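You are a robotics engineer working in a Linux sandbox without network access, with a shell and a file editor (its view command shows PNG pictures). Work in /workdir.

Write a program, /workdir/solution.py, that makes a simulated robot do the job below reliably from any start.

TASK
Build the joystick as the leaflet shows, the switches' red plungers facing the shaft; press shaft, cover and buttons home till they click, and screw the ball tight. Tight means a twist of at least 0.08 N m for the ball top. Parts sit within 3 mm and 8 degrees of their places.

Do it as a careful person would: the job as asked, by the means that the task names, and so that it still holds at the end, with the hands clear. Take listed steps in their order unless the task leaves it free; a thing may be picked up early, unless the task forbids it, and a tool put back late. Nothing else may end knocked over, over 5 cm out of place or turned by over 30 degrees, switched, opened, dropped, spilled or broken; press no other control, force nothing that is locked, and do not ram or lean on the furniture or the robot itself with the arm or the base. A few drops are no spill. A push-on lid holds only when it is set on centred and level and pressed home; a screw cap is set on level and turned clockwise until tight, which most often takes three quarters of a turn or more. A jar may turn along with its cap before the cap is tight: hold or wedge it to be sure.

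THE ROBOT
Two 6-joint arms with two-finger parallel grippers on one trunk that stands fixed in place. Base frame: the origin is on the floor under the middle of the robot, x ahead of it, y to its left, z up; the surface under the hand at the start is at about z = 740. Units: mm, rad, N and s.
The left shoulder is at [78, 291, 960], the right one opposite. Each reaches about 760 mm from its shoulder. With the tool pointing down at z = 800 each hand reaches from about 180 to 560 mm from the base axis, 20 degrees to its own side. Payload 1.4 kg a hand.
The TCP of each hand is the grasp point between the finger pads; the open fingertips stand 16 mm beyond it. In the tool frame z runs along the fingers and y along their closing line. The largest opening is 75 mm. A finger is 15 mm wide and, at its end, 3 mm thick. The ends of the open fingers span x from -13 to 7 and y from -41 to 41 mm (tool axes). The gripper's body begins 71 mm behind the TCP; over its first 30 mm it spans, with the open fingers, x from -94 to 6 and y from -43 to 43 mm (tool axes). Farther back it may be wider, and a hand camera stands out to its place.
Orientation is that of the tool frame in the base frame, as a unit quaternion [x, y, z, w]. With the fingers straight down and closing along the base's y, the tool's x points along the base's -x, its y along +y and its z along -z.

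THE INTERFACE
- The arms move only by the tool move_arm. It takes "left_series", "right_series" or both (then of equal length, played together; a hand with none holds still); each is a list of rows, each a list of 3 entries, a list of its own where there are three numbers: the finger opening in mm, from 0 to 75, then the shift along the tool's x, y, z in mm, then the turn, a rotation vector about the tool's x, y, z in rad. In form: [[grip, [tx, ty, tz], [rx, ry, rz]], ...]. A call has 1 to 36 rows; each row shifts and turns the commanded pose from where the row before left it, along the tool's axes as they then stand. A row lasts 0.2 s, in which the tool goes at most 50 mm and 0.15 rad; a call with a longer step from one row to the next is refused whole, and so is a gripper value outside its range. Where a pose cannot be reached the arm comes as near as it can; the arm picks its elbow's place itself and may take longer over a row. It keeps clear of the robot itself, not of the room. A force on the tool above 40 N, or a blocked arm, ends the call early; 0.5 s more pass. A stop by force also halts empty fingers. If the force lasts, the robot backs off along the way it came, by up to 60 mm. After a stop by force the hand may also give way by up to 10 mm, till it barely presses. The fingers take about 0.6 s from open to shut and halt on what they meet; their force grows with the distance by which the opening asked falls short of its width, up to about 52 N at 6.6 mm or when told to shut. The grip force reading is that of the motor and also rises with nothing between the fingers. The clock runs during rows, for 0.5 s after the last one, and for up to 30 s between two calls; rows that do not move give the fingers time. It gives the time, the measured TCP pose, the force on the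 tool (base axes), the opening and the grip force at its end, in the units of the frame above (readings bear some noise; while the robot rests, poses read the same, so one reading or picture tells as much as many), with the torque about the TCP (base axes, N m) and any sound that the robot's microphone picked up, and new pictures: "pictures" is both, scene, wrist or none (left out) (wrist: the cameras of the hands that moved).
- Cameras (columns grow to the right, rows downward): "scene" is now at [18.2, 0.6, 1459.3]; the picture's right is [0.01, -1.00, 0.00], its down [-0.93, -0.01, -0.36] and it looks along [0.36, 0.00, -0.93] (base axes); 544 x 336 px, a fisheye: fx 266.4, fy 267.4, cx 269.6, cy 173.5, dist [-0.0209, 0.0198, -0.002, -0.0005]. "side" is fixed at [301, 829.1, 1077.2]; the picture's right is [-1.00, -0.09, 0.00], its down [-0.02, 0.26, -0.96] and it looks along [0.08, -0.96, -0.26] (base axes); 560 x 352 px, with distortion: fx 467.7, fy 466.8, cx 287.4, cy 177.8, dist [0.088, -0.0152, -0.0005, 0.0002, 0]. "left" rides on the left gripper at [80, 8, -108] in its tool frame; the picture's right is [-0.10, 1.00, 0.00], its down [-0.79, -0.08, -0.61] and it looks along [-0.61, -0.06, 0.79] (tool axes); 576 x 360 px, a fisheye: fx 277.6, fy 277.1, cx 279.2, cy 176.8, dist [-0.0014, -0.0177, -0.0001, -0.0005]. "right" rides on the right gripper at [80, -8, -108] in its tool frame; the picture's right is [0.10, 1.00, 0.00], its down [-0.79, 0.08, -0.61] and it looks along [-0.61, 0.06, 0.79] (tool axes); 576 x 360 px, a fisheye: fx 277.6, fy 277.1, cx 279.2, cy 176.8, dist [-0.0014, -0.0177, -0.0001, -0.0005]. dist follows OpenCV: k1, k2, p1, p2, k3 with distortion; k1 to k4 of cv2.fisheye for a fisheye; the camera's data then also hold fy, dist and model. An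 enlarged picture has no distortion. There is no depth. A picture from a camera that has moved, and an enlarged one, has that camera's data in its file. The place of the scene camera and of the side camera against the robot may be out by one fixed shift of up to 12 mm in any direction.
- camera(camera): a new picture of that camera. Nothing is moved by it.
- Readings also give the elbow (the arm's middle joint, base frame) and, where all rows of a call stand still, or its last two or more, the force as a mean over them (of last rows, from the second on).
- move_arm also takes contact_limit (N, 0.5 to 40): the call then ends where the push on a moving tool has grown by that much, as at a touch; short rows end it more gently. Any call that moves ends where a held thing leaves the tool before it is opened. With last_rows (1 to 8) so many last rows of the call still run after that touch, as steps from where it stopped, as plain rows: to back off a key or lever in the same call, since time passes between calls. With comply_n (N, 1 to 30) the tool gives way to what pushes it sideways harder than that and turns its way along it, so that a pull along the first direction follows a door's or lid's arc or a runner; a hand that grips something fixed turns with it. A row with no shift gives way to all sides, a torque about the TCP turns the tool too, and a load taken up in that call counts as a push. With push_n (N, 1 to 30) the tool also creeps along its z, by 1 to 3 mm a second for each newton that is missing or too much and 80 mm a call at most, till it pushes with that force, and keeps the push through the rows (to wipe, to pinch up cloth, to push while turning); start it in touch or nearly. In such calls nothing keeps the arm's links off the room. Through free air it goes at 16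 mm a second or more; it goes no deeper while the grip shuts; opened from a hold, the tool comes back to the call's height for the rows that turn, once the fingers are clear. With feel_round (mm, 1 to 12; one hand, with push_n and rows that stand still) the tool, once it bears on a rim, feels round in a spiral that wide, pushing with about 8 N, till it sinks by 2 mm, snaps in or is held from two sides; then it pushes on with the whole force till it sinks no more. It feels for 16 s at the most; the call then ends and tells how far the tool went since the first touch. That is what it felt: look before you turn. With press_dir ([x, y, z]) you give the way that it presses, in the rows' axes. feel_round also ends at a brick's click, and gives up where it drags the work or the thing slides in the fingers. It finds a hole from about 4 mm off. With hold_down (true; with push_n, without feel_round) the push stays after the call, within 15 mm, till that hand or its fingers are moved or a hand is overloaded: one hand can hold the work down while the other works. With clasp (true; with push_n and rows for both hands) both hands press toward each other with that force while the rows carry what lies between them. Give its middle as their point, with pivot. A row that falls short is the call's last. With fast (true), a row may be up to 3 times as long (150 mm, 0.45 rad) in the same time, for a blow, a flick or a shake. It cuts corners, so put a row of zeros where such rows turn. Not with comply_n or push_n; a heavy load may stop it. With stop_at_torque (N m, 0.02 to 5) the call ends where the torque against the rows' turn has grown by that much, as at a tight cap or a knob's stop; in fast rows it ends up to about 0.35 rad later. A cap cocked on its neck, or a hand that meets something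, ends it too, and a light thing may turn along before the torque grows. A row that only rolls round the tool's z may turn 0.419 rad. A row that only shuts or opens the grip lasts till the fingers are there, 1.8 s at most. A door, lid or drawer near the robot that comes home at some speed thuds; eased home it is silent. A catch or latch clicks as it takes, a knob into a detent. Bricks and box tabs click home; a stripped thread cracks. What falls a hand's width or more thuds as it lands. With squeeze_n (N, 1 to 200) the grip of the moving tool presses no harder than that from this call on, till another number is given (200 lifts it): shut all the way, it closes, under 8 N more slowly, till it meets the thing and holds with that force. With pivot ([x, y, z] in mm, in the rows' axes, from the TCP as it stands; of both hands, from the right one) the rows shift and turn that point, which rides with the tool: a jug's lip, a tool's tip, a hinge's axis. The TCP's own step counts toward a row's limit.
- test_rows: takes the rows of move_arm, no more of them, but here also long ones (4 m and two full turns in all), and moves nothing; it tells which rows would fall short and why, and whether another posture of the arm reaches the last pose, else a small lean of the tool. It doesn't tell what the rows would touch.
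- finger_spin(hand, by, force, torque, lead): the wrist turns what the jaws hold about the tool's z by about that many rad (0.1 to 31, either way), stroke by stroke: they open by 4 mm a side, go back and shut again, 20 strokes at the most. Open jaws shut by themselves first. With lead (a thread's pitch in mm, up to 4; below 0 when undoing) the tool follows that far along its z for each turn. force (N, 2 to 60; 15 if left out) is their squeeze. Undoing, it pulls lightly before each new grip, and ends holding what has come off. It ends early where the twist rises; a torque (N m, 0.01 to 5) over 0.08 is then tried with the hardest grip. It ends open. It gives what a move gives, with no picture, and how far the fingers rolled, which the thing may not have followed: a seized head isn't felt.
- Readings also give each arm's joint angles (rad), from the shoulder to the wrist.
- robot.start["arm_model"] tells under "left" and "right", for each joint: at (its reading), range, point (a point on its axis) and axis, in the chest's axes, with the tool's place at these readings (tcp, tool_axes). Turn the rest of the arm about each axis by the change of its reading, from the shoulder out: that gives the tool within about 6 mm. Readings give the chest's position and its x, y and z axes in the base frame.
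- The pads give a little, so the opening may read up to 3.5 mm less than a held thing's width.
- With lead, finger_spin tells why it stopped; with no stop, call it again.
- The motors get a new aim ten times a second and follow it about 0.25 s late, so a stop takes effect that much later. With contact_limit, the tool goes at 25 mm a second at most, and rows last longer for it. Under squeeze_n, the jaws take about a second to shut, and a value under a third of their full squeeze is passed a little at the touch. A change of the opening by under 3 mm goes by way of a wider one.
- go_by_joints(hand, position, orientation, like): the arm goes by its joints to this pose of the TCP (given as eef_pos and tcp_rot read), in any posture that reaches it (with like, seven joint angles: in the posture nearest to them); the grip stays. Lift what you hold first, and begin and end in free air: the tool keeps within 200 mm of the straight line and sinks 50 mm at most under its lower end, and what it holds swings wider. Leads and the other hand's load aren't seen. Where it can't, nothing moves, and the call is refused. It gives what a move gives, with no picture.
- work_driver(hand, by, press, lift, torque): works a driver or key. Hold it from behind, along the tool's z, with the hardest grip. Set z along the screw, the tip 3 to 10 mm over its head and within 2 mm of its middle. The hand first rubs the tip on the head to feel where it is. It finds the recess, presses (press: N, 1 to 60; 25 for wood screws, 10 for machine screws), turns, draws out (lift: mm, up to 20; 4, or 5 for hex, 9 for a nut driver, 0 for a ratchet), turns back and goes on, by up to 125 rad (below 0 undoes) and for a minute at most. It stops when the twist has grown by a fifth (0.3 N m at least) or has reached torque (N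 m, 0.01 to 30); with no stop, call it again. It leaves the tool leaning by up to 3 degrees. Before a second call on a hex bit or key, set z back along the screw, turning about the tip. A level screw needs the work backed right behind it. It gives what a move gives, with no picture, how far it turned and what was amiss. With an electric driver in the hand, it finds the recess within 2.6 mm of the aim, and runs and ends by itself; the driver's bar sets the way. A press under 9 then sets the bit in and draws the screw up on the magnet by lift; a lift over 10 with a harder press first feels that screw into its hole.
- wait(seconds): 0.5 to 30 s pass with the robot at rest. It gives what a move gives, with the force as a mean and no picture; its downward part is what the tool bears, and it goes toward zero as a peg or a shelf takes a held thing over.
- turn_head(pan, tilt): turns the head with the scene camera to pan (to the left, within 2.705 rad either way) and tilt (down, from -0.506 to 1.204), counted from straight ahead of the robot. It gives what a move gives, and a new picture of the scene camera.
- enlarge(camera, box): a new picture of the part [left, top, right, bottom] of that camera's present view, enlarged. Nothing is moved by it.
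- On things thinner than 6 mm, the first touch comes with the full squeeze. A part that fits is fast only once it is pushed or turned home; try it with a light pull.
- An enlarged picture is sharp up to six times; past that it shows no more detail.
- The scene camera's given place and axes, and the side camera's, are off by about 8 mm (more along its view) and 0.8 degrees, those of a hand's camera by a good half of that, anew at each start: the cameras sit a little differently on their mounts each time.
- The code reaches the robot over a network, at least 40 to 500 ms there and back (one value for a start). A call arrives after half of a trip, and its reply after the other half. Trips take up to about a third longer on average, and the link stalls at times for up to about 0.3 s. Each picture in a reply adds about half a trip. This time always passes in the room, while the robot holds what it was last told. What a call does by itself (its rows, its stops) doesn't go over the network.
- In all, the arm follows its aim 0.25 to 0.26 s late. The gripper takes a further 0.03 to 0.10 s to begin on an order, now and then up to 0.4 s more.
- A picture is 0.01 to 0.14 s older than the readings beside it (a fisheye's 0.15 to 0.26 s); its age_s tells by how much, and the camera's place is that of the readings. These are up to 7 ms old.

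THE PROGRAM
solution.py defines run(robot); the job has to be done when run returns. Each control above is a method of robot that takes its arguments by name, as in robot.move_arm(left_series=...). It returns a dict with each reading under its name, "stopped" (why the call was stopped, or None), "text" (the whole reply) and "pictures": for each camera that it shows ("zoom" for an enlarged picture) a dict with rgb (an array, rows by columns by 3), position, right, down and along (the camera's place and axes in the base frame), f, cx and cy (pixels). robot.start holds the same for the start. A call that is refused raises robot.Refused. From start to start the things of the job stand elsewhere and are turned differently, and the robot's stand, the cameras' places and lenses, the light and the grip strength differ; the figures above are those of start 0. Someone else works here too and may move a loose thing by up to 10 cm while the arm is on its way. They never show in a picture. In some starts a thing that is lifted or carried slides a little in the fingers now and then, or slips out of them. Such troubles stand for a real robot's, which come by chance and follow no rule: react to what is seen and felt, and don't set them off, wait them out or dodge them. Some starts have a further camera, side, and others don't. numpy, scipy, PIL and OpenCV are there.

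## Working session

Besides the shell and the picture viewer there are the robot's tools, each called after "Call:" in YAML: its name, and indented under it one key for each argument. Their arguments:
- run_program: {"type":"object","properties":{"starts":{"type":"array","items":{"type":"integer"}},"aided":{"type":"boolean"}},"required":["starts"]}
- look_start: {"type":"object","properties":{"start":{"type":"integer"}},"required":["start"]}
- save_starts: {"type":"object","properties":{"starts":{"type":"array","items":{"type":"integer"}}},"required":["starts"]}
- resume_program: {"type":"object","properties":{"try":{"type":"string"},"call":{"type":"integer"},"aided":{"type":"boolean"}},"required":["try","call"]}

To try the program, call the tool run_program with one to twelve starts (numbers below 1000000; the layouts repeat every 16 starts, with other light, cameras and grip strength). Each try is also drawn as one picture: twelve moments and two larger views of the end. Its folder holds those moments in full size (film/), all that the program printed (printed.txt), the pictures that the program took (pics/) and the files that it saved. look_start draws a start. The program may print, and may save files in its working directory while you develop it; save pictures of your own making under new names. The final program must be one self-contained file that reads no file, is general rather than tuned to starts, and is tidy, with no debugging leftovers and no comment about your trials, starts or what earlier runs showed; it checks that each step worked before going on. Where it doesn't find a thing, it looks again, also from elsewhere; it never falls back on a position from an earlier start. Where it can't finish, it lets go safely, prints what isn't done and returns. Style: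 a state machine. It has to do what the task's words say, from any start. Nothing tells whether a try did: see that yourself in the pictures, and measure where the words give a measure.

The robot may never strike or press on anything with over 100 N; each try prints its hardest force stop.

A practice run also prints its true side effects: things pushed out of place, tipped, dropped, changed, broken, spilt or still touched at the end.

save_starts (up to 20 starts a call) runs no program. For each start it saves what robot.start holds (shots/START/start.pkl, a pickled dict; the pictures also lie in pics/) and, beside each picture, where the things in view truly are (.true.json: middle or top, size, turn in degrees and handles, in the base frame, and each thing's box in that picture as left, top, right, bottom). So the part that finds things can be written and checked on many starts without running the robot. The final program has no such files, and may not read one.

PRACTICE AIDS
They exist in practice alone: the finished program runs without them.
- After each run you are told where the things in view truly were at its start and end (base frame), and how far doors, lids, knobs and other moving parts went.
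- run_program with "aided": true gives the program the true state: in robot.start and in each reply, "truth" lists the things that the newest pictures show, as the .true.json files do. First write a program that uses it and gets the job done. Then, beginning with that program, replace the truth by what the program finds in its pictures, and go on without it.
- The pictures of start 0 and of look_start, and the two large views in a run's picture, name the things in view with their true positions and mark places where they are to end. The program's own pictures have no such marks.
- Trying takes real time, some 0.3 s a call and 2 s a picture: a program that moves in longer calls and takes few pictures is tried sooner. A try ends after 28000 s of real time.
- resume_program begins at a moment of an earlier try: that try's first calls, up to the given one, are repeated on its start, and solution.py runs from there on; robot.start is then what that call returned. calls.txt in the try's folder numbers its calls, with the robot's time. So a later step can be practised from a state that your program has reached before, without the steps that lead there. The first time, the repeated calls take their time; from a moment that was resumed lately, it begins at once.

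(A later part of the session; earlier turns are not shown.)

```bash
cd /workdir && cat src/h_eyes.py | sed -n 1,107p; cat src/i_job.py
```

```text
# ----------------------------------------------------------------------------
# Looking
# ----------------------------------------------------------------------------


class Eyes:
    def __init__(self, robot, world):
        self.robot, self.world = robot, world

    def scan_from_head(self):
        scene = self.robot.turn_head(pan=0.0, tilt=1.05)["pictures"]["scene"]
        back = inverse(camera_pose(scene))
        boxes = [zoom_box(scene, apply(back, [x, y, TABLE]), 0.22)
                 for x, y in product((290, 570), (-270, 10, 290))]
        picture = top_view([self.robot.enlarge(camera="scene", box=box)["pictures"]["zoom"]
                            for box in boxes])
        view = View("scene", picture, picture.read)
        Survey(self.world, view).whole()
        log("survey", view, [(t.shape, Fit(self.world.expect(view, t)[0])) for t in self.world.standing()], [t.kind.name for t in self.world.missing()])  #D

    def scan_from_hand(self, arm, point):
        tiles = [arm.enlarge(point + arm.tool[:3, 1] * aside, 150) for aside in (-230, 0, 230)]
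        view = arm.as_view(top_view(tiles))
        log("survey", view, [(t.shape, Fit(self.world.expect(view, t)[0])) for t in self.world.standing()], [t.kind.name for t in self.world.missing()])  #D
        return Survey(self.world, view)

    def hunt(self, arm, part, lead):
        """Look round a point for a part that may lie any way round, and on anything."""
        part.lose()
        survey, base = self.scan_from_hand(arm, lead), self.world.the(BASE)
        if base.known and norm(below(base.pose[:3, 3]) - lead) < BASE.radius:
            with suppress(Trouble):
                self.see(survey.view, base)
        best = (0.0, None, Fit(None))
        for clue in part.kind.clues:
            for spot in [lead] * (part.kind is SHAFT) + survey.patches_near(lead, part.kind, clue):
                if best[2].score < 0.75:
                    best = max(best, self.examine(arm, part, clue, spot), key=lambda item: item[0])
        _, view, fit = best
        if fit.score > 0.5:
            flat = self.laid_flat(view, fit) if part.kind is SHAFT else Fit(None)
            if flat.score > 0.42:
                fit = flat
                self.world.put(part, self.world.camera(view) @ fit.pose, 5, 0.1)
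            else:
                self.world.put_anyhow(part, self.world.camera(view) @ fit.pose)
            self.world.learn(view, part, part.shape, fit)

    def laid_flat(self, view, fit):
        """A picture hardly tells how the shaft slopes; this is its best fit flat on the table.

        Its foot then mirrors the lamps, which tells the two ends apart."""
        camera, picture, fits = self.world.camera(view), view.picture, [Fit(None)]
        rays = apply(fit.pose, np.outer([0, 2], SHAFT.middle)) @ camera[:3, :3].T
        first, last = camera[:3, 3] + rays * (TABLE + 5 - camera[2, 3]) / rays[:, 2:]
        line = pose((first + last) / 2, yaw=math.atan2(last[1] - first[1], last[0] - first[0]))
        lying = pose(matrix=swing(UP, [1, 0, 0])) @ pose(-SHAFT.middle)
        solids = self.world.solids_near(line[:3, 3], None)
        spread = spread_of(inverse(camera), [4, 4, 0.5], [0.004, 0.004, 0.1])
        for turn, slide in product(ALONG_X, ladder(21, 1.5)):
            at = line @ pose([slide, 0, 0], yaw=turn) @ lying
            if not solids or outside(apply(at, SHAFT.shape.skin), solids).min() > -2:
                at = inverse(camera) @ at
                fit = picture.refine(SHAFT.shape, at, at, spread, (4, 3, 2, 2, 2))
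                ends = apply(fit.pose, [[-5, 0, 2], [-5, 0, 8], [0, 0, 85]])
                *foot, stud = picture.values_at(ends, picture.rgb).sum(1)
                fits += [fit] * bool(min(foot) > 1.2 * stud)
        return max(fits, key=lambda fit: fit.merit)

    def examine(self, arm, part, clue, spot):
        """The best fit of the part on the line of sight to a spot: its weight, view and fit."""
        def shows_clue(at):
            if not kind.marks or clue.colour != kind.colour:
                return True
            marks = apply(at, kind.marks)
            marks = marks[~hidden(marks, np.zeros(3), placed(shape.solids, at))]
            return picture.values_at(marks, coloured).any()

        def best_from(starts):
            fits = [picture.refine(shape, at, at, spread, (14, 10, 8, 6, 4, 3, 2, 2))
                    for at in starts]
            return max((fit for fit in fits if fit.count > 90 and shows_clue(fit.pose)
                        and not self.world.is_taken(part, camera @ fit.pose)),
                       key=lambda fit: picture.weight(shape, fit), default=Fit(starts[0]))

        kind, shape, step = part.kind, part.shape, max(4.5, part.kind.reach / 7)
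        view = arm.view(spot, 1.5 * kind.reach + clue.slack + 10)
        picture, camera = view.picture, self.world.camera(view)
        solids, back = self.world.solids_near(spot, part), inverse(camera)
        coloured = colour_masks(picture)[clue.colour]
        ray = spot + np.outer(np.linspace(0.25, 0, 25), camera[:3, 3] - spot)
        if solids:
            spot = ray[np.r_[outside(ray[:-1], solids) < 8, True].argmax()]
        starts = [back @ pose(spot, matrix) @ pose(-clue.point) for matrix in kind.attitudes(step)]
        starts = picture.likeliest(shape, starts, clue.slack, step / 2.8, 150)
        picture.blockers += placed(solids, back)
        spread = np.diag(np.r_[4, 4, 12, [0.2 if kind.topple else 0.002] * 3] ** 2)
        fit = best_from(starts)
        if kind.topple > 3:
            fit = best_from([fit.pose @ pose(kind.middle, rot(turn)) @ pose(-kind.middle)
                             for turn in math.pi * np.eye(4, 3)])
        for size in (2, 1):
            jolts = size * np.diag([2.5] * 3 + [0.1 * bool(kind.topple)] * 3)
            fit = best_from([nudged(fit.pose, jolt) for jolt in (np.zeros(6), *jolts, *-jolts)])
        log("hunt", view, [(shape, fit)], kind.name, clue.colour, fit.score, fit.count, (camera @ fit.pose)[:3, 3], round(lean(camera @ fit.pose) * 57.3), spot)  #D
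        return picture.weight(shape, fit), view, fit

# ----------------------------------------------------------------------------
# The job: a state machine in which each state returns the next one
# ----------------------------------------------------------------------------

PATIENCE = 11  # troubles that one step may have
THREAD = 6.0  # the length of the ball's thread, at 1 mm a turn
FORCES = (4, 8, 12, 17, 23)  # N, tried in turn on a part that has to click
BALL_SETTLES = 0.3  # rad of lean from which the ball rocks back onto its flat
TIGHT = 0.17  # N m beyond the running torque


@dataclass(eq=False)
class Step:
    name: str
    kind: Kind
    seat: np.ndarray  # in the base's frame
    catches: tuple  # heights above the seat at which the part can catch on something
    clear: float  # the height above the seat at which it is brought in
    drop: float = 0.0  # the height above the seat at which it is let go
    clicks: bool = False
    done: bool = False
    troubles: int = 0
    relays: int = 0
    regripped: bool = False
    doubted: bool = False  # one look has missed the part in its seat


def leaflet_steps():
    return [*[Step(f"switch {k + 1}", SWITCH, seat, (9.5,), 26)
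              for k, seat in enumerate(SWITCH_SEATS)],
            Step("shaft", SHAFT, pose([*AXIS, 13]), (11.5,), 36, clicks=True),
            Step("ring", RING, pose([*AXIS, SOCKET_TOP]), (78.5, 68.5), 94, drop=11),
            Step("cover", COVER, pose([0, 0, 12]), (58, 15), 120, clicks=True),
            *[Step(f"button {k + 1}", BUTTON, pose([*hole, 28]), (18,), 34, drop=5, clicks=True)
              for k, hole in enumerate(BUTTON_HOLES)],
            Step("sleeve", SLEEVE, pose([*AXIS, 61]), (42, 32), 58),
            Step("ball", BALL, pose([*AXIS, 95]), (8,), 24, drop=THREAD)]


class Job:
    def __init__(self, robot):
        self.robot, self.world = robot, World()
        self.eyes = Eyes(robot, self.world)
        self.arms = {hand: Arm(robot, self.world, hand) for hand in SIDES}
        self.base, self.steps = self.world.the(BASE), leaflet_steps()
        self.world.the(SHAFT).sit(self.world.the(HOLDER), SHAFT_IN_HOLDER)
        self.arm = self.plan = self.stroke = None
        self.seat = self.goal = pose()  # the part's seat in the base's frame, and as last seen
        self.catches, self.attempts = [], 0
        self.turned, self.torques = 0.0, []
        self.ball_axis = UP  # as the ball was last set down

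    @property
    def step(self):
        return next((step for step in self.steps if not step.done), None)

    @property
    def resting(self):
        """The part that was left in its seat and is not yet known to be home."""
        return next(iter(self.base.riders[sum(step.done for step in self.steps):]), None)

    def run(self, state):
        while state:
            checkpoint(self, state)  #D
            try:
                state = state()
            except (Trouble, self.robot.Refused, ValueError, cv2.error) as trouble:
                print(f"Trouble in {state.__name__}: {trouble}")
                state = self.after_trouble(state, trouble)
        undone = [step.name for step in self.steps if not step.done]
        print("Not done: " + ", ".join(undone) if undone else "The joystick is built.")

    def after_trouble(self, state, trouble):
        if state == self.finish:
            return None
        if self.step is None or state == self.give_up:
            return self.finish
        self.step.troubles += 1
        if self.step.troubles > PATIENCE:
            return self.give_up
        if state == self.fetch and (self.step.troubles > 1 or near_body(self.arm.tool)):
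            self.arm.snags.append(self.arm.q)
        if state == self.fetch and self.step.troubles % 3 == 0 and not self.arm.load:
            self.plan.part.fall(self.arm.tool[:3, 3])  # it may have been knocked over
            return self.recover
        return self.choose if isinstance(trouble, Outdated) else self.recover

    # -- helpers --

    def use(self, arm):
        for other in self.arms.values():
            if other is not arm:
                other.park()
        self.arm = arm
        return arm

    def loose_parts(self):
        """The parts that the step can use; one that has fallen comes first."""
        parts = [part for part in self.world.all(self.step.kind)
                 if part.known and part.host is not self.base]
        return [part for part in parts if part.leads] or parts

    def present_grip(self, arm):
        return Grips(self.world, arm.load).only(arm.hand, self.plan.hold, inverse(arm.held))

    def headroom(self):
        """How far the open hand has to rise to be clear of the part and of its seat."""
        step, part = self.step, self.plan.part
        shaft = step.catches[0] - step.drop if part.kind is RING and part.host else 0
        hold = self.plan.hold
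        return max(part.kind.height - hold.point[2], shaft, 30 * hold.righting) + 21

    def look_at_seat(self, radius=60):
        """Measure the held part and its seat in one picture."""
        arm, kind = self.arm, self.step.kind
        middle = apply(arm.tool @ arm.held, UP * kind.height / 3)
        view = arm.view(middle, max(radius, kind.radius + 15))
        self.eyes.see_load(arm, view)
        self.goal = self.eyes.see(view, self.base, 0.4 if kind is COVER else 0.5) @ self.seat

    def miss(self):
        return difference(self.arm.tool @ self.arm.held, self.goal)

    def above_seat(self, height, aside=(0, 0)):
        """The tool's pose that has the held part so high above its seat."""
        return shifted(self.goal, [*aside, height]) @ inverse(self.arm.held)

    def clicked(self):
        return self.step.clicks and self.world.click

    def press(self, tool):
        """Push harder and harder till the part clicks, as far as the arm's posture allows."""
        for force in FORCES:
            if self.clicked() or force > max(FORCES[0], self.arm.strength()):
                break
            self.arm.push(tool, force)
            log("press", None, [], force, difference(self.arm.tool, tool) * DEG, self.arm.force)  #D

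    def let_go(self):
        arm = self.arm
        arm.let_go(Clutter(self.world, arm.load).opening(arm.tool, self.plan.hold.spread)[0])
        arm.ease(shifted(arm.tool, UP * self.headroom()), 5, learn=False)

    def leave(self):
        """Let go of the part in its seat."""
        short = max(0, self.miss()[2] - self.step.drop)
        self.arm.load.sit(self.base, shifted(self.seat, UP * short))
        self.world.doubt(self.base, 1.0, 0.01)
        self.let_go()

    def get_clear(self):
        """Rise out of the work; the hand keeps its part unless that is gone or fast in the base."""
        arm = self.arm
        if arm is None or arm.parked:
            return
        if arm.load and not arm.load.host and arm.has(self.plan.hold):
            miss = self.miss()
            if norm(miss[:2]) < 20 and miss[2] < self.step.catches[0] + 3 and arm.tug():
                self.leave()
        elif arm.load or arm.grip < arm.gap - 2:
            if arm.load and not arm.load.host:
                self.note_fall()
            arm.let_go(arm.gap + 12)
        arm.withdraw()

    def note_fall(self):
        """A part that was over its seat is looked for there first; the cover is easy to find."""
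        part = self.arm.load
        if not self.plan.relay and norm(self.miss()[:2]) < (3 if part.kind is SHAFT else 8):
            part.sit(self.base, self.seat)
        elif part.kind is not COVER:
            part.fall(apply(self.arm.tool @ self.arm.held, part.kind.middle))

    # -- states: getting to know the bench --

    def prepare(self):
        for arm in self.arms.values():
            arm.park()
            arm.calibrate()
        return self.survey

    def survey(self):
        for arm in self.arms.values():
            arm.park()
        self.eyes.scan_from_head()
        return self.look_around

    def look_around(self):
        """Look with the hands' cameras for what the head did not find."""
        for (x, z, tilt), arm in product(((300, 1000, 0.0), (440, 960, 0.4)), self.arms.values()):
            if any(not thing.kind.rough for thing in self.world.missing()):
                self.use(arm).travel(hand_down([x, 190 * arm.side, z], 0, tilt),
                                     None if arm.load else 75)
                self.eyes.scan_from_hand(arm, below(apply(arm.tool, [-30, 0, 240]))).partial()
        if self.base.pose is None:
            raise Trouble("the base is not found")
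        return self.sight

    def sight(self):
        """Each arm looks at a thing from high above, which ties it to the head's view."""
        for arm in self.arms.values():
            if not arm.tied:
                root = swivel_point(arm.side)
                thing = min((thing for thing in self.world.standing() if not thing.kind.rough),
< truncated lines 312-434 >
...dius + border)
            self.eyes.see(view, carrier)
            if (norm(difference(part.place, planned)[3:]) > 0.3 or not all(
                    arm.reaches(shifted(part.place @ grasp, UP * up)) for up in (0, 20))):
                raise Outdated(f"the {part.kind.name} stands otherwise than was planned for")
            miss = arm.ease(shifted(part.place @ grasp, UP * height))
        log("down", None, [], miss * DEG, arm.droop * 1e3)  #D
        for _ in range(2):
            if np.abs(miss[:3]).max() > 1.3:
                miss = arm.ease(part.place @ grasp)
                log("down", None, [], miss * DEG, arm.droop * 1e3)  #D
        if np.abs(miss[:3]).max() > 5:
            raise Trouble(f"the fingers do not get round the {part.kind.name}")
        lies, fallen = part.place, bool(part.leads)
        arm.take_hold(part, lies, plan.hold)
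        if fallen and arm.gap > plan.hold.width and arm.tug():
            part.fall(lies[:3, 3])
            self.let_go()
            raise Trouble(f"the {part.kind.name} is caught on something")
        arm.play([arm.aimed(q) for q in arm.line(shifted(arm.tool, UP * 20), 4)])
        if plan.hold.righting:
            arm.withdraw()
            return self.choose_again
        return self.set_down if plan.relay else self.carry

    def tip_up(self):
        """Put a toppled part down as near to upright as the hand can turn it, and let it settle."""
        arm, part = self.arm, self.arm.load
        tool = self.plan.target @ inverse(arm.held)
        arm.travel(shifted(tool, UP * 70))
        arm.ease(tool, 4, learn=False)
        arm.push(tool, 1.0)
        log("tip", None, [], round(lean(arm.tool @ arm.held) * 57.3), difference(arm.tool, tool) * DEG)  #D
        part.fall(apply(self.plan.target, part.kind.middle))
        if part.kind is BALL:
            self.ball_axis = self.plan.target[:3, 2]
        self.step.relays += 1
        self.let_go()
        arm.withdraw()
        return self.choose

    def set_down(self):
        if self.plan.hold.righting:
            return self.tip_up()
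        arm, target = self.arm, self.plan.target
        part = arm.load
        arm.travel(shifted(target, UP * 20) @ inverse(arm.held))
        self.eyes.see_load(arm, arm.view((arm.tool @ arm.held)[:3, 3], part.kind.radius + 28))
        arm.ease(shifted(target, UP * -1) @ inverse(arm.held), learn=False)
        arm.push(target @ inverse(arm.held), 1.5)
        stands = arm.tool @ arm.held
        self.world.put(part, pose([*stands[:2, 3], TABLE], yaw=heading(stands)), 3, 0.1)
        self.let_go()
        self.step.relays += 1
        self.eyes.see(arm.view(part.pose[:3, 3], part.kind.radius + 28), part)
        return self.choose

    # -- states: fitting a part --

    def carry(self):
        arm, step = self.arm, self.step
        self.seat = min(turned(step.kind, step.seat), key=lambda seat: abs(wrap(
            heading(self.base.pose @ seat) - heading(self.plan.target))))
        self.goal = self.base.pose @ self.seat
        self.catches, self.attempts, self.world.click = list(step.catches), 0, False
        if step.kind is COVER:
            return self.peer
        arm.travel(self.above_seat(step.clear))
        self.look_at_seat()
        return self.align

    def peer(self):
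        """The cover will hide the base, so look at that from a little to one side."""
        arm, over = self.arm, self.above_seat(self.step.clear)
        facing = heading(over @ pose(matrix=FLIP))
        asides = [shifted(over, rot(UP * (facing + turn)) @ [far, 0, 0])
                  for turn, far in ((0, 55), (0.8, 60), (-0.8, 60), (1.6, 65), (-1.6, 65))]
        arm.travel(next(filter(arm.reaches, asides), over))
        view = arm.view(self.base.pose[:3, 3], 115)
        self.eyes.see_load(arm, view)
        self.goal = self.eyes.see(view, self.base) @ self.seat
        arm.travel(self.above_seat(self.step.clear))
        return self.align

    def align(self):
        for _ in range(3):
            self.arm.ease(self.above_seat(self.catches[0] + 5), 3.5)
            self.look_at_seat()
            log("hover", None, [], self.miss() * DEG, self.arm.droop * 1e3)  #D
            if norm(self.miss()[:2]) < 1.4:
                break
        return self.insert

    def insert(self):
        """Try the part lightly at its next catch; each new attempt aims a little aside."""
        arm, catch = self.arm, self.catches[0]
        asides = [(0, 0), (0, 0), *circle(1.2, count=5)]
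        if self.attempts >= len(asides):
            raise Trouble(f"the {self.step.name} does not go in")
        tool = self.above_seat(catch - 3, asides[self.attempts])
        arm.ease(tool, 1.5, learn=False)
        arm.push(tool, 2.5)
        self.world.doubt(self.base, 0.5, 0.005)
        log("peck", None, [], self.miss() * DEG, arm.force)  #D
        if self.step.kind is BALL:
            return self.start_thread
        if self.miss()[2] > catch - 2.2 or norm(self.miss()[:2]) > 10:
            self.attempts += 1
            return self.align
        self.catches.pop(0)
        return self.align if self.catches else self.lower

    def lower(self):
        arm, step = self.arm, self.step
        tool = self.above_seat(step.drop)
        arm.ease(tool, 2.5, learn=False)
        if step.drop:
            if self.miss()[2] > step.drop + 5:
                arm.push(tool, 2.5)
            log("low", None, [], self.miss() * DEG, arm.force)  #D
            return self.try_again if self.miss()[2] > step.drop + 5 else self.release
        if step.clicks:
            self.press(tool)
        else:
            arm.push(tool, FORCES[0])
        if self.clicked():
            return self.release
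        if step.clicks and arm.strength() < FORCES[2] and not step.regripped:
            step.regripped = True
            self.leave()
            return self.revisit
        self.look_at_seat()
        miss = self.miss()
        log("seen", None, [], miss * DEG, arm.force)  #D
        if norm(miss[:2]) > 2.2 or miss[2] > (1.5 if step.clicks else 5.5) or norm(miss[3:]) > 0.12:
            return self.try_again
        return self.release if not step.clicks or arm.tug() else self.try_again

    def try_again(self):
        self.catches = self.catches or list(self.step.catches[-1:])
        self.attempts += 1
        self.arm.ease(shifted(self.arm.tool, UP * (self.catches[0] + 5 - self.miss()[2])), 3.5)
        return self.align

    def release(self):
        self.leave()
        if self.step.kind is BUTTON:
            return self.press_home
        return self.accept if self.step.clicks else self.check

    def revisit(self):
        """Come back to a part that rests in its seat, with the hold that suits the seat best."""
        part, step = self.resting, self.step
        place = shifted(part.place, UP * step.drop)
        if not (plan := Grips(self.world, part).at(place).plan([place])):
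            raise Trouble(f"no hand reaches the {step.name}")
        self.plan, arm = plan, self.use(self.arms[plan.hand])
        arm.held = inverse(plan.grasp)
        gap = Clutter(self.world, part).opening(place @ plan.grasp, plan.hold.width)[0]
        arm.travel(shifted(place @ plan.grasp, UP * self.headroom()), gap)
        log("revisit", None, [], plan.hand, round(math.asin(-plan.grasp[2, 0]), 2), plan.cost)  #D
        return self.take_again if step.kind is COVER or step.regripped else self.check

    def take_again(self):
        arm, part = self.arm, self.resting
        self.eyes.see(arm.view(part.place[:3, 3], BASE.radius + 15), self.base, 0.4)
        arm.ease(part.place @ self.plan.grasp)
        arm.take_hold(part, part.place, self.plan.hold)
        self.catches = []
        self.look_at_seat()
        return self.lower

    def press_home(self):
        """Press on the top of the part with the shut fingers, harder and harder till it clicks."""
        arm = self.arm
        arm.set_grip(1)
        tips = apply(arm.tool, box((-5.5, 5.3), [0], [TIP]))
        top = apply(self.goal, UP * (self.step.kind.height + np.ptp(tips[:, 2]) / 2))
        touch = shifted(arm.tool, top - tips.mean(0))
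        arm.ease(shifted(touch, UP * 7), 3.5)
        self.press(touch)
        arm.ease(shifted(touch, UP * 22), 5, learn=False)
        arm.set_grip(self.plan.hold.width + 14)
        self.world.doubt(self.base, 1.0, 0.01)
        return self.accept if self.clicked() else self.check

    def check(self):
        arm, step, part = self.arm, self.step, self.resting
        found = self.eyes.see_seated(arm.view(part.place[:3, 3], 50), part, self.seat)
        if found is None or found[2, 3] < self.seat[2, 3] - 4.5:
            if step.doubted:
                part.fall(part.place[:3, 3])
            step.doubted = not step.doubted
            raise Trouble(f"the {step.name} is not seen in its place")
        miss = difference(found, self.seat)
        home = (miss[2] < (3 if step.kind is SWITCH else 4.5) and norm(miss[:2]) < 2.8
                and norm(miss[3:]) < 0.13)
        if home and not step.clicks:
            return self.accept
        place, self.goal = self.base.pose @ found, self.base.pose @ self.seat
        arm.ease(shifted(place, UP * max(0, step.drop - miss[2] - 2)) @ inverse(arm.held))
        arm.take_hold(part, place, self.plan.hold)
        if home and arm.tug():
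            self.leave()
            return self.accept
        return self.try_again

    def accept(self):
        self.resting.sit(self.base, self.seat)
        self.step.done, self.world.click = True, False
        for arm in self.arms.values():
            arm.snags.clear()
        truth(self.robot)  #D
        return self.choose

    # -- states: screwing the ball on --

    def start_thread(self):
        """Turn the ball as far as this hold allows, and try it with a light pull."""
        arm, miss = self.arm, self.miss()
        if norm(miss[:2]) > 2.8 or miss[2] > THREAD + 3.5:
            return self.try_again
        tool, centre = arm.tool, apply(arm.tool @ arm.held, BALL_CENTRE)
        angles = np.arange(0, 2.3, 0.1)
        room = turning_room(self.world, arm.hand, tool, centre, angles[1:])
        angle = angles[(room + [False]).index(False)]
        for start, end in pieces(angle, 0.45):
            arm.swing(tool, centre, start, end, 3)
        if not arm.tug():
            arm.swing(shifted(tool, UP * 10), centre, angle + 0.01, 0, 0)
            return self.try_again
        self.turned = angle
        self.leave()
        return self.reach_ball

    def ball_centre(self, base):
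        height = max(0, THREAD - self.turned / (2 * math.pi))
        return apply(base @ self.step.seat, BALL_CENTRE) + UP * height

    def reach_ball(self):
        self.world.doubt(self.base, 1.5, 0.02)
        centre = self.ball_centre(self.base.pose)
        self.stroke = best_stroke(self.world, centre)
        if self.stroke is None:
            raise Trouble("no hand can turn the ball")
        arm = self.use(self.arms[self.stroke.hand])
        arm.travel(shifted(self.stroke.first, centre + UP * 40), STROKE_GAP + 10)
        log("stroke", None, [], self.stroke.hand, math.asin(-self.stroke.first[2, 0]), self.stroke.angle)  #D
        if self.ball_height() is None:
            self.resting.fall(centre)
            raise Trouble("the ball is not on the shaft")
        return self.screw

    def ball_height(self):
        """How far above its seat the ball is seen; None if it is not there."""
        view = self.arm.view(apply(self.base.pose, [*AXIS, 70]), 80)
        found = self.eyes.see_seated(view, self.resting, self.step.seat)
        return None if found is None else found[2, 3] - self.step.seat[2, 3]

    def screw(self):
        """One stroke of the wrist round the shaft, in pieces between which the torque is read."""
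        arm, stroke = self.arm, self.stroke
        if self.turned > 2 * math.pi * (THREAD + 5):
            raise Trouble("the ball does not get tight")
        self.world.doubt(self.base, 0.7, 0.007)
        view = arm.view(apply(self.base.pose, [*AXIS, 50]), 75)
        centre = self.ball_centre(self.eyes.see(view, self.base))
        tool = shifted(stroke.first, centre)
        arm.grip = STROKE_GAP
        arm.ease(tool, 4)
        arm.set_grip(0)
        if abs(arm.gap - BALL.holds[0].width + 1.5) > 3.5:
            raise Trouble("the ball is not between the fingers")
        near_end = self.turned + stroke.angle > 2 * math.pi * (THREAD - 0.8)
        for start, end in pieces(stroke.angle, 0.2 if near_end else 0.4):
            arm.swing(tool, centre, start, end, 2)
            self.turned += end - start
            if self.resists():
                arm.swing(tool, centre, end, end + 0.06, 2)
                if self.resists():
                    return self.check_ball
        log("turned", None, [], self.turned, np.array(self.torques[-len(pieces(stroke.angle, 0.2 if near_end else 0.4)):]) * 100, arm.gap)  #D
        arm.let_go(STROKE_GAP)
        arm.swing(tool, centre, stroke.angle, 0, 0)
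        return self.screw

    def resists(self):
        self.torques.append(self.arm.torque[2])
        return self.torques[-1] > TIGHT + np.clip(np.median(self.torques), 0.03, 0.12)

    def check_ball(self):
        """A ball that resists is tight only if it is all the way down."""
        arm = self.arm
        log("tight", None, [], self.turned, np.array(self.torques[-8:]) * 100)  #D
        arm.let_go(STROKE_GAP + 6)
        arm.ease(shifted(arm.tool, UP * 30), 5, learn=False)
        self.world.doubt(self.base, 5, 0.1)
        height = self.ball_height()
        if height is None or height > 2 and self.turned < 2 * math.pi * (THREAD - 0.7):
            raise Trouble("the ball is not all the way down")
        self.step.done = True
        truth(self.robot)  #D
        return self.finish

    # -- states: troubles and the end --

    def recover(self):
        """Get the hand out of the work and look afresh."""
        self.get_clear()
        if self.resting and self.clicked():
            self.accept()
        for thing in self.world.standing():
            self.world.doubt(thing, 1.5, 0.02)
        return self.survey if self.arm else self.prepare

    def give_up(self):
        """Set down what a hand still holds."""
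        self.get_clear()
        for arm in self.arms.values():
            if arm.load:
                grips = self.present_grip(self.use(arm))
                spots, costs = free_spots(self.world, grips, arm.tool[:3, 3])
                if plan := grips.plan(spots @ grips.attitude, extras=costs):
                    self.plan = plan
                    self.set_down()
        return self.finish

    def finish(self):
        self.get_clear()
        for arm in self.arms.values():
            arm.park()
        return None


def pieces(angle, size):
    """An angle cut into equal pieces of at most this size."""
    cuts = np.linspace(0, angle, math.ceil(angle / size) + 1)
    return list(zip(cuts, cuts[1:]))
```

```bash
cd /workdir && cat rep2.sh; cat hooks.py; ls runs | tail -30
```

```text
#!/bin/bash
for d in /workdir/runs/$1_start*; do echo "## $(basename $d) $(grep '^==' $d/printed.txt | tail -1)"; awk '/ plan /{p=$3" "$4} /^== /{c=$4} /Trouble|Not done|is built|Traceback/{print c" ["p"] "substr($0,1,100)}' $d/printed.txt | sed 's/Trouble in //' | head -${2:-16}; done
import pickle,time,os,glob,sys
np.set_printoptions(precision=1,suppress=True,linewidth=170)
DEG=np.array([1,1,1,57.3,57.3,57.3])
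class Counted:
    Refused=Exception
    def __init__(s,r): s.r=r;s.n=0;s.start=r.start;s.Refused=r.Refused;s.truth={};s.clock=0
    def __getattr__(s,k):
        f=getattr(s.r,k)
        def g(**kw):
            s.n+=1;r=f(**kw);s.clock=r.get('clock',s.clock);s.last=r
            if 'truth' in r and r['truth']: s.truth=r['truth']
            odd=[l for l in r['text'].split('\n') if 'joints allow' not in l and not l.startswith(('left_','right_','chest','head','clock','stops so far')) and l.strip()]
            if k not in('enlarge','test_rows','turn_head') and odd: print('   !',s.n,k,' | '.join(odd)[:400])
            return r
        return g
R=None;T0=time.time();LOGN=[0]
def log(tag,view,items,*a):
    LOGN[0]+=1;name=''
    if view is not None:
        pic=view.picture;name=f'v{R.n:03d}_{tag}'
        im=np.clip(255*(pic.rgb[...,::-1]/255.)**(1/1.4),0,255).astype(np.uint8).copy()
        for k,(sh,fit) in enumerate(items):
            P,_=pic.visible_edges(sh,fit.pose)
            for x,y in pic.pixels(apply(fit.pose,P)): cv2.circle(im,(int(x*16),int(y*16)),12,[(0,255,255),(255,0,255),(0,255,0)][k%3],-1,cv2.LINE_AA,4)
        cv2.imwrite(name+'.jpg',im)
        if tag!='survey': pickle.dump(dict(rgb=cv2.imencode('.png',pic.rgb)[1],f=pic.focal,centre=pic.centre,read=pic.read,blockers=pic.blockers,mount=view.mount,joints=view.joints,camera=view.camera,poses=[f.pose for _,f in items],a=a),open(name+'.pkl','wb'))
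    print(f'{R.n:3d} {tag}',*[round(x,2) if isinstance(x,float) else x for x in a],flush=True)
KINDS={k.name:k for k in KIT}
class Pk(pickle.Pickler):
    def persistent_id(s,o):
        if isinstance(o,Kind): return ('kind',o.name)
        if isinstance(o,Counted): return ('robot',)
        if isinstance(o,type) and o.__module__==Job.__module__: return ('cls',o.__name__)
class Un(pickle.Unpickler):
    def persistent_load(s,p): return KINDS[p[1]] if p[0]=='kind' else R if p[0]=='robot' else globals()[p[1]]
def checkpoint(job,state):
    print(f'== {state.__name__} call {R.n} clock {R.clock:.0f} real {time.time()-T0:.0f}',flush=True)
    if state.__name__=='recover': truth(R,True)
    with open(f's{R.n:03d}.state','wb') as f: Pk(f).dump((job,state.__name__))
def resume(folder,n):
    job,name=Un(open(glob.glob(f'/workdir/runs/{folder}*/s{n:03d}.state')[0],'rb')).load();R.n=n
    return job,getattr(job,name)
def truth(R,every=False):
    if 'truth' not in R.start: return
    b=[t for t in R.truth if t['name']=='joystick base']
    c=b[0]['centre'] if b else None
    print('   T',*[(t['name'][-6:],*map(int,t['centre']),int(t['yaw']),t['tilt']) for t in R.truth if 'mailer' not in t['name'] and (every or c is None or norm(np.subtract(t['centre'],c)[:2])<60)])
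def summary():
    sys.stdout.flush();print('.'*1500)
def sabotage(job,chance={'switch':0.6},skip=()):
    rg=np.random.default_rng(int(abs(job.arms['left'].q[0])*1e5));play=Arm.play;plan={}
    def play2(self,aims):
        step=job.step
        if self.load and step and self.gap>5 and not self.load.host and self.grip==0 and not job.plan.relay:
            if step.name not in plan: plan[step.name]=int(rg.integers(1,6)) if rg.random()<chance.get(step.kind.name,1) and step.name not in skip else -1
            plan[step.name]-=1
            if plan[step.name]==0:
                k=max(1,int(len(aims)*rg.uniform(0.3,0.9)));play(self,aims[:k])
                self.set_grip(self.gap+8);self.set_grip(0);self.aim=self.q
                raise Trouble('TEST DROP')
        return play(self,aims)
    Arm.play=play2
053_start260
053_start261
054_start262
054_start263
054_start264
054_start265
054_start266
054_start267
054_start268
054_start269
054_start270
054_start271
054_start272
054_start273
055_start274
055_start275
055_start276
055_start277
055_start278
055_start279
055_start280
055_start281
055_start284
055_start287
055_start288
055_start289
056_start275
056_start284
056_start287
056_start303
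```

```bash
cd /workdir && for d in runs/048_* runs/056_* runs/046_*; do echo "## $d"; awk '/ plan /{p=$3} /^== /{s=$2} p=="cover" && / see base/{print s, $0}' $d/printed.txt | cut -c1-110; done | head -190
```

```text
## runs/048_start226
peer 320 see base 0.8 523 [-0.4 -1.2  1.1  0.   0.  -0.1]
align 325 see base 0.99 147 [-1.1  1.2  0.1  0.1  0.   0.1]
align 327 see base 0.98 145 [-0.2 -0.3  0.2  0.2 -0.   0. ]
align 329 see base 0.99 145 [-0.4  0.1  0.1  0.2  0.   0.1]
align 333 see base 0.91 175 [-0.9  1.1 -0.2  0.1 -0.   0.1]
align 335 see base 0.97 176 [-0.6  0.2 -0.1  0.1  0.   0. ]
align 337 see base 0.87 174 [-0.1 -1.   0.2  0.1 -0.  -0.1]
## runs/048_start227
peer 313 see base 0.86 247 [ 1.1 -3.7  1.2 -0.2  0.1  0.3]
align 318 see base 0.97 230 [-0.1 -1.3  0.9  0.1 -0.2  0.3]
align 320 see base 0.97 233 [-0.6 -2.   0.9  0.1 -0.  -0. ]
align 324 see base 0.87 181 [-0.3 -0.3  0.9 -0.   0.   0.1]
align 326 see base 0.87 180 [ 0.   0.2  0.9 -0.   0.   0.1]
align 328 see base 0.53 180 [-0.8 -0.1 -0.6  0.  -0.1 -0. ]
## runs/048_start228
peer 282 see base 0.73 273 [ 4.1 -2.7  1.2 -0.1  0.1 -0.2]
align 287 see base 0.81 279 [ 1.6 -0.3  0.9  0.2 -0.1  0.6]
align 291 see base 0.75 261 [ 0.9 -0.4  0.4  0.3 -0.2  0.1]
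## runs/048_start229
peer 263 see base 0.77 96 [ 2.3  0.6  1.6 -0.1 -0.1 -0.7]
align 270 see base 0.8 138 [-1.   0.2  0.5  0.1 -0.1  0.8]
align 273 see base 0.69 154 [-1.9 -0.3  0.2  0.1  0.   0. ]
align 276 see base 0.72 138 [-0.4 -0.4  0.1  0.  -0.1  0.7]
align 283 see base 0.8 194 [ 2.2 -0.6  0.4  0.4 -0.1  0.1]
align 286 see base 0.8 204 [ 2.6 -0.1 -0.4  0.5 -0.1 -0.2]
align 289 see base 0.68 152 [ 2.7 -3.2  0.5 -0.2  0.2 -0.2]
## runs/048_start230
peer 253 see base 0.89 294 [ 1.3 -3.9  2.  -0.7 -0.   0. ]
align 258 see base 0.97 273 [-0.2  0.2  0.8  0.   0.1  0.1]
align 260 see base 0.98 271 [-0.4  0.1  0.7  0.   0.3 -0.2]
align 264 see base 0.58 180 [-0.8 -0.1  0.9  0.1 -0.2 -1. ]
## runs/048_start231
peer 255 see base 0.72 380 [ 2.8 -1.9  1.1 -0.  -0.1  0.4]
align 260 see base 0.93 101 [0.3 1.1 0.1 0.1 0.  0.2]
align 262 see base 0.96 106 [0.8 1.1 0.3 0.1 0.  0.2]
align 264 see base 0.9 103 [ 0.7  1.5  0.2  0.1 -0.   0.3]
align 268 see base 0.76 137 [-0.2  1.2  0.3  0.1  0.   0.4]
align 270 see base 0.86 147 [ 0.  -0.3  0.1  0.  -0.   0.2]
align 272 see base 0.86 142 [-0.3  0.1  0.2  0.1 -0.1 -0.8]
## runs/048_start232
peer 276 see base 0.78 458 [-0.6 -5.8  1.1 -0.3 -0.2 -0.4]
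align 281 see base 0.59 111 [ 0.9  0.1  0.4  0.  -0.   0.1]
align 283 see base 0.59 110 [ 0.6  0.3  0.2  0.  -0.   0.2]
align 287 see base 0.85 128 [-2.9 -0.3  0.2  0.   0.2 -0.1]
align 289 see base 0.8 138 [-3.5 -0.5 -0.2  0.   0.2  0.1]
align 291 see base 0.54 142 [-1.2 -0.4  0.6 -0.1 -0.2 -0. ]
## runs/048_start233
peer 294 see base 0.82 485 [-1.7  2.4  0.1 -0.1 -0.4 -0. ]
align 299 see base 0.98 144 [-1.2 -1.6 -0.3 -0.1  0.  -0.1]
align 301 see base 0.98 144 [-1.1 -0.9 -0.1 -0.2  0.  -0.1]
align 305 see base 0.77 96 [-0.3  3.7  0.2  0.  -0.   0.1]
align 307 see base 0.89 176 [-0.7 -1.6 -0.4 -0.2 -0.2 -0.1]
align 309 see base 0.88 177 [-0.8 -2.2 -0.4 -0.2 -0.1 -0.1]
## runs/048_start240
peer 314 see base 0.74 497 [-0.7  1.2 -0.8 -0.4 -0.3 -0.8]
align 319 see base 0.86 146 [ 0.7 -0.4  0.3 -0.1  0.   0.2]
align 321 see base 0.9 146 [ 0.2 -0.4  0.4 -0.1  0.   0.1]
align 323 see base 0.86 144 [ 0.7  0.5  0.3 -0.1  0.   0.2]
align 327 see base 0.83 174 [-1.5 -0.9  0.2 -0.3 -0.1  0. ]
align 329 see base 0.85 96 [ 1.5  3.3  0.2  0.   0.  -0.1]
align 331 see base 0.7 179 [-0.7 -0.9 -0.2 -0.1 -0.  -0. ]
## runs/048_start241
peer 343 see base 0.75 451 [-0.   0.8  1.1 -0.   0.1 -0. ]
align 350 see base 0.77 111 [ 0.7 -0.   0.4  0.   0.1 -0.1]
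align 357 see base 0.86 140 [-0.   0.2  0.1 -0.1  0.   0.1]
## runs/048_start256
peer 340 see base 0.84 517 [-0.6  1.9  0.2 -0.3 -0.2  0. ]
align 345 see base 0.83 145 [ 0.3 -0.9  0.2 -0.2  0.1 -0. ]
align 349 see base 0.73 173 [-0.2 -0.6 -0.2 -0.2 -0.  -0.4]
## runs/048_start257
peer 338 see base 0.78 418 [ 0.1  0.8  1.3  0.1 -0.2 -0.1]
align 345 see base 0.76 108 [ 0.1  0.5  0.6 -0.   0.1 -0. ]
align 348 see base 0.76 107 [ 0.1  0.4  0.7 -0.   0.1  0. ]
align 351 see base 0.79 108 [ 0.   0.5  0.6 -0.   0.1  0. ]
align 358 see base 0.83 138 [ 0.1 -0.3  0.2 -0.   0.   0.1]
## runs/056_start275
peer 293 see base 0.93 296 [ 0.7 -3.6  1.3 -0.2 -0.1  0.4]
align 298 see base 0.95 331 [ 0.4 -0.4  0.6  0.1 -0.2  0.5]
align 302 see base 0.85 181 [-0.6 -0.7  0.7 -0.  -0.1  0. ]
align 304 see base 0.68 183 [ 1.4 -0.4  0.1 -0.1  0.1 -0.1]
align 306 see base 0.84 183 [-0.6  0.2  0.9 -0.  -0.1  0.1]
## runs/056_start284
peer 313 see base 0.82 302 [ 0.4 -0.1 -0.9  0.2  0.1 -0.6]
align 318 see base 0.85 139 [-0.3 -1.   0.7  0.   0.  -0.8]
align 322 see base 0.63 149 [-0.1 -0.9  0.2 -0.1  0.  -0.7]
## runs/056_start287
peer 261 see base 0.93 121 [ 0.9 -3.4  0.3  0.   0.  -0.7]
align 266 see base 0.8 113 [ 1.  -1.4  0.6  0.1 -0.   0.6]
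align 270 see base 0.9 151 [ 1.1 -0.3  0.5  0.2  0.1  0.1]
## runs/056_start303
peer 230 see base 0.9 182 [ 1.1 -2.6  0.3  0.   0.   0. ]
align 235 see base 0.99 144 [ 1.1 -1.   0.6  0.3 -0.   0.1]
align 239 see base 0.97 179 [ 0.  -0.8  0.9  0.1  0.1  0.3]
align 241 see base 0.95 177 [0.6 0.2 0.6 0.2 0.1 0.1]
## runs/046_start208
peer 485 see base 0.79 513 [-1.4  3.3 -0.  -0.  -0.2  0.1]
align 490 see base 0.97 146 [-0.   2.  -0.3 -0.1  0.   0.2]
align 492 see base 0.95 146 [-0.4  1.1 -0.3 -0.1  0.   0.1]
align 496 see base 0.83 175 [-1.  -0.  -0.6 -0.1  0.1  0.1]
align 498 see base 0.85 177 [-0.5 -0.2 -0.7  0.   0.  -0. ]
align 500 see base 0.8 177 [-0.4 -0.2 -0.5  0.   0.  -0. ]
## runs/046_start209
peer 336 see base 0.74 415 [-1.1  0.7  0.1  0.  -0.1  0.8]
align 343 see base 0.77 110 [ 0.1  0.7  0.7 -0.   0.1 -0. ]
align 346 see base 0.74 106 [ 0.   0.4  0.6 -0.   0.1 -0.1]
align 349 see base 0.61 105 [ 1.3  0.5  0.2 -0.  -0.   0.2]
align 356 see base 0.79 137 [-0.  -0.1  0.2 -0.   0.   0.1]
## runs/046_start219
peer 317 see base 0.84 146 [ 0.2 -2.1 -0.7  0.2 -0.  -0.1]
align 322 see base 0.79 105 [ 0.6  0.2 -0.1  0.1 -0.1  0.7]
align 324 see base 0.72 98 [ 0.4 -0.2 -0.   0.1 -0.1  0.7]
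align 328 see base 0.71 172 [-0.3 -0.2  0.8  0.1  0.1  0.3]
## runs/046_start220
peer 305 see base 0.86 422 [ 0.3 -0.1 -1.  -0.1 -0.3  0.4]
align 310 see base 0.89 230 [-0.5  0.3  0.7  0.   0.1  0. ]
align 312 see base 0.88 234 [-0.1  0.8  0.9 -0.   0.1  0. ]
align 314 see base 0.87 235 [-0.1  0.5  0.8 -0.   0.1  0. ]
align 318 see base 0.78 172 [-1.3  0.1 -0.3 -0.1 -0.1 -0.1]
## runs/046_start221
align 270 see base 0.83 54 [ 1.3  2.1  0.1 -0.1  0.  -0.1]
align 272 see base 0.78 60 [1.1 0.8 1.1 0.  0.1 0.8]
## runs/046_start222
peer 279 see base 0.74 528 [ 3.4 -2.9  2.  -0.6 -0.2  0.5]
align 285 see base 0.97 145 [-0.2  0.9  0.6 -0.  -0.2  0.1]
align 288 see base 0.97 146 [ 0.9  1.1  0.5 -0.  -0.2  0.2]
align 291 see base 0.97 143 [-0.1  0.2  0.5 -0.  -0.2  0.1]
align 298 see base 0.81 153 [-3.   0.3  0.4 -0.1 -0.   0.3]
align 301 see base 0.81 176 [-0.3 -1.   0.3 -0.  -0.2 -0.3]
## runs/046_start223
peer 224 see base 0.99 156 [ 0.5  0.3  1.2  0.   0.1 -0. ]
align 229 see base 0.99 117 [ 0.3 -0.   0.3  0.3  0.   0.1]
align 233 see base 0.96 159 [ 0.7 -0.4 -0.3  0.1  0.1  0.3]
## runs/046_start224
peer 407 see base 0.73 497 [-1.1  1.3 -0.2 -0.4 -0.3  0.5]
align 412 see base 0.88 145 [-0.4  0.2  0.1 -0.1  0.1 -0.1]
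align 416 see base 0.72 174 [-0.9 -0.3  0.1 -0.2  0.  -0.2]
align 418 see base 0.63 174 [-0.4  0.2 -0.3 -0.1 -0.2  0.2]
## runs/046_start225
peer 355 see base 0.8 429 [-0.6  0.1 -0.2 -0.3 -0.1 -0.3]
align 362 see base 0.8 108 [ 0.4  0.1 -0.2 -0.   0.1  0. ]
align 369 see base 0.76 139 [-0.5  0.2  0.7  0.1  0.1 -1.3]
## runs/046_start236
peer 326 see base 0.84 378 [ 0.5  1.4 -0.2  0.3 -0.   0.1]
align 331 see base 0.9 214 [-0.7  0.2  0.8 -0.1  0.   0.1]
align 333 see base 0.85 209 [-1.   0.   0.9 -0.1  0.   0.2]
align 337 see base 0.71 176 [-0.5 -0.4  0.4 -0.1  0.  -0.7]
align 339 see base 0.72 149 [-0.8  0.  -1.1  0.  -0.1  0. ]
align 341 see base 0.8 151 [-0.8 -0.2 -0.9  0.  -0.2 -0. ]
```

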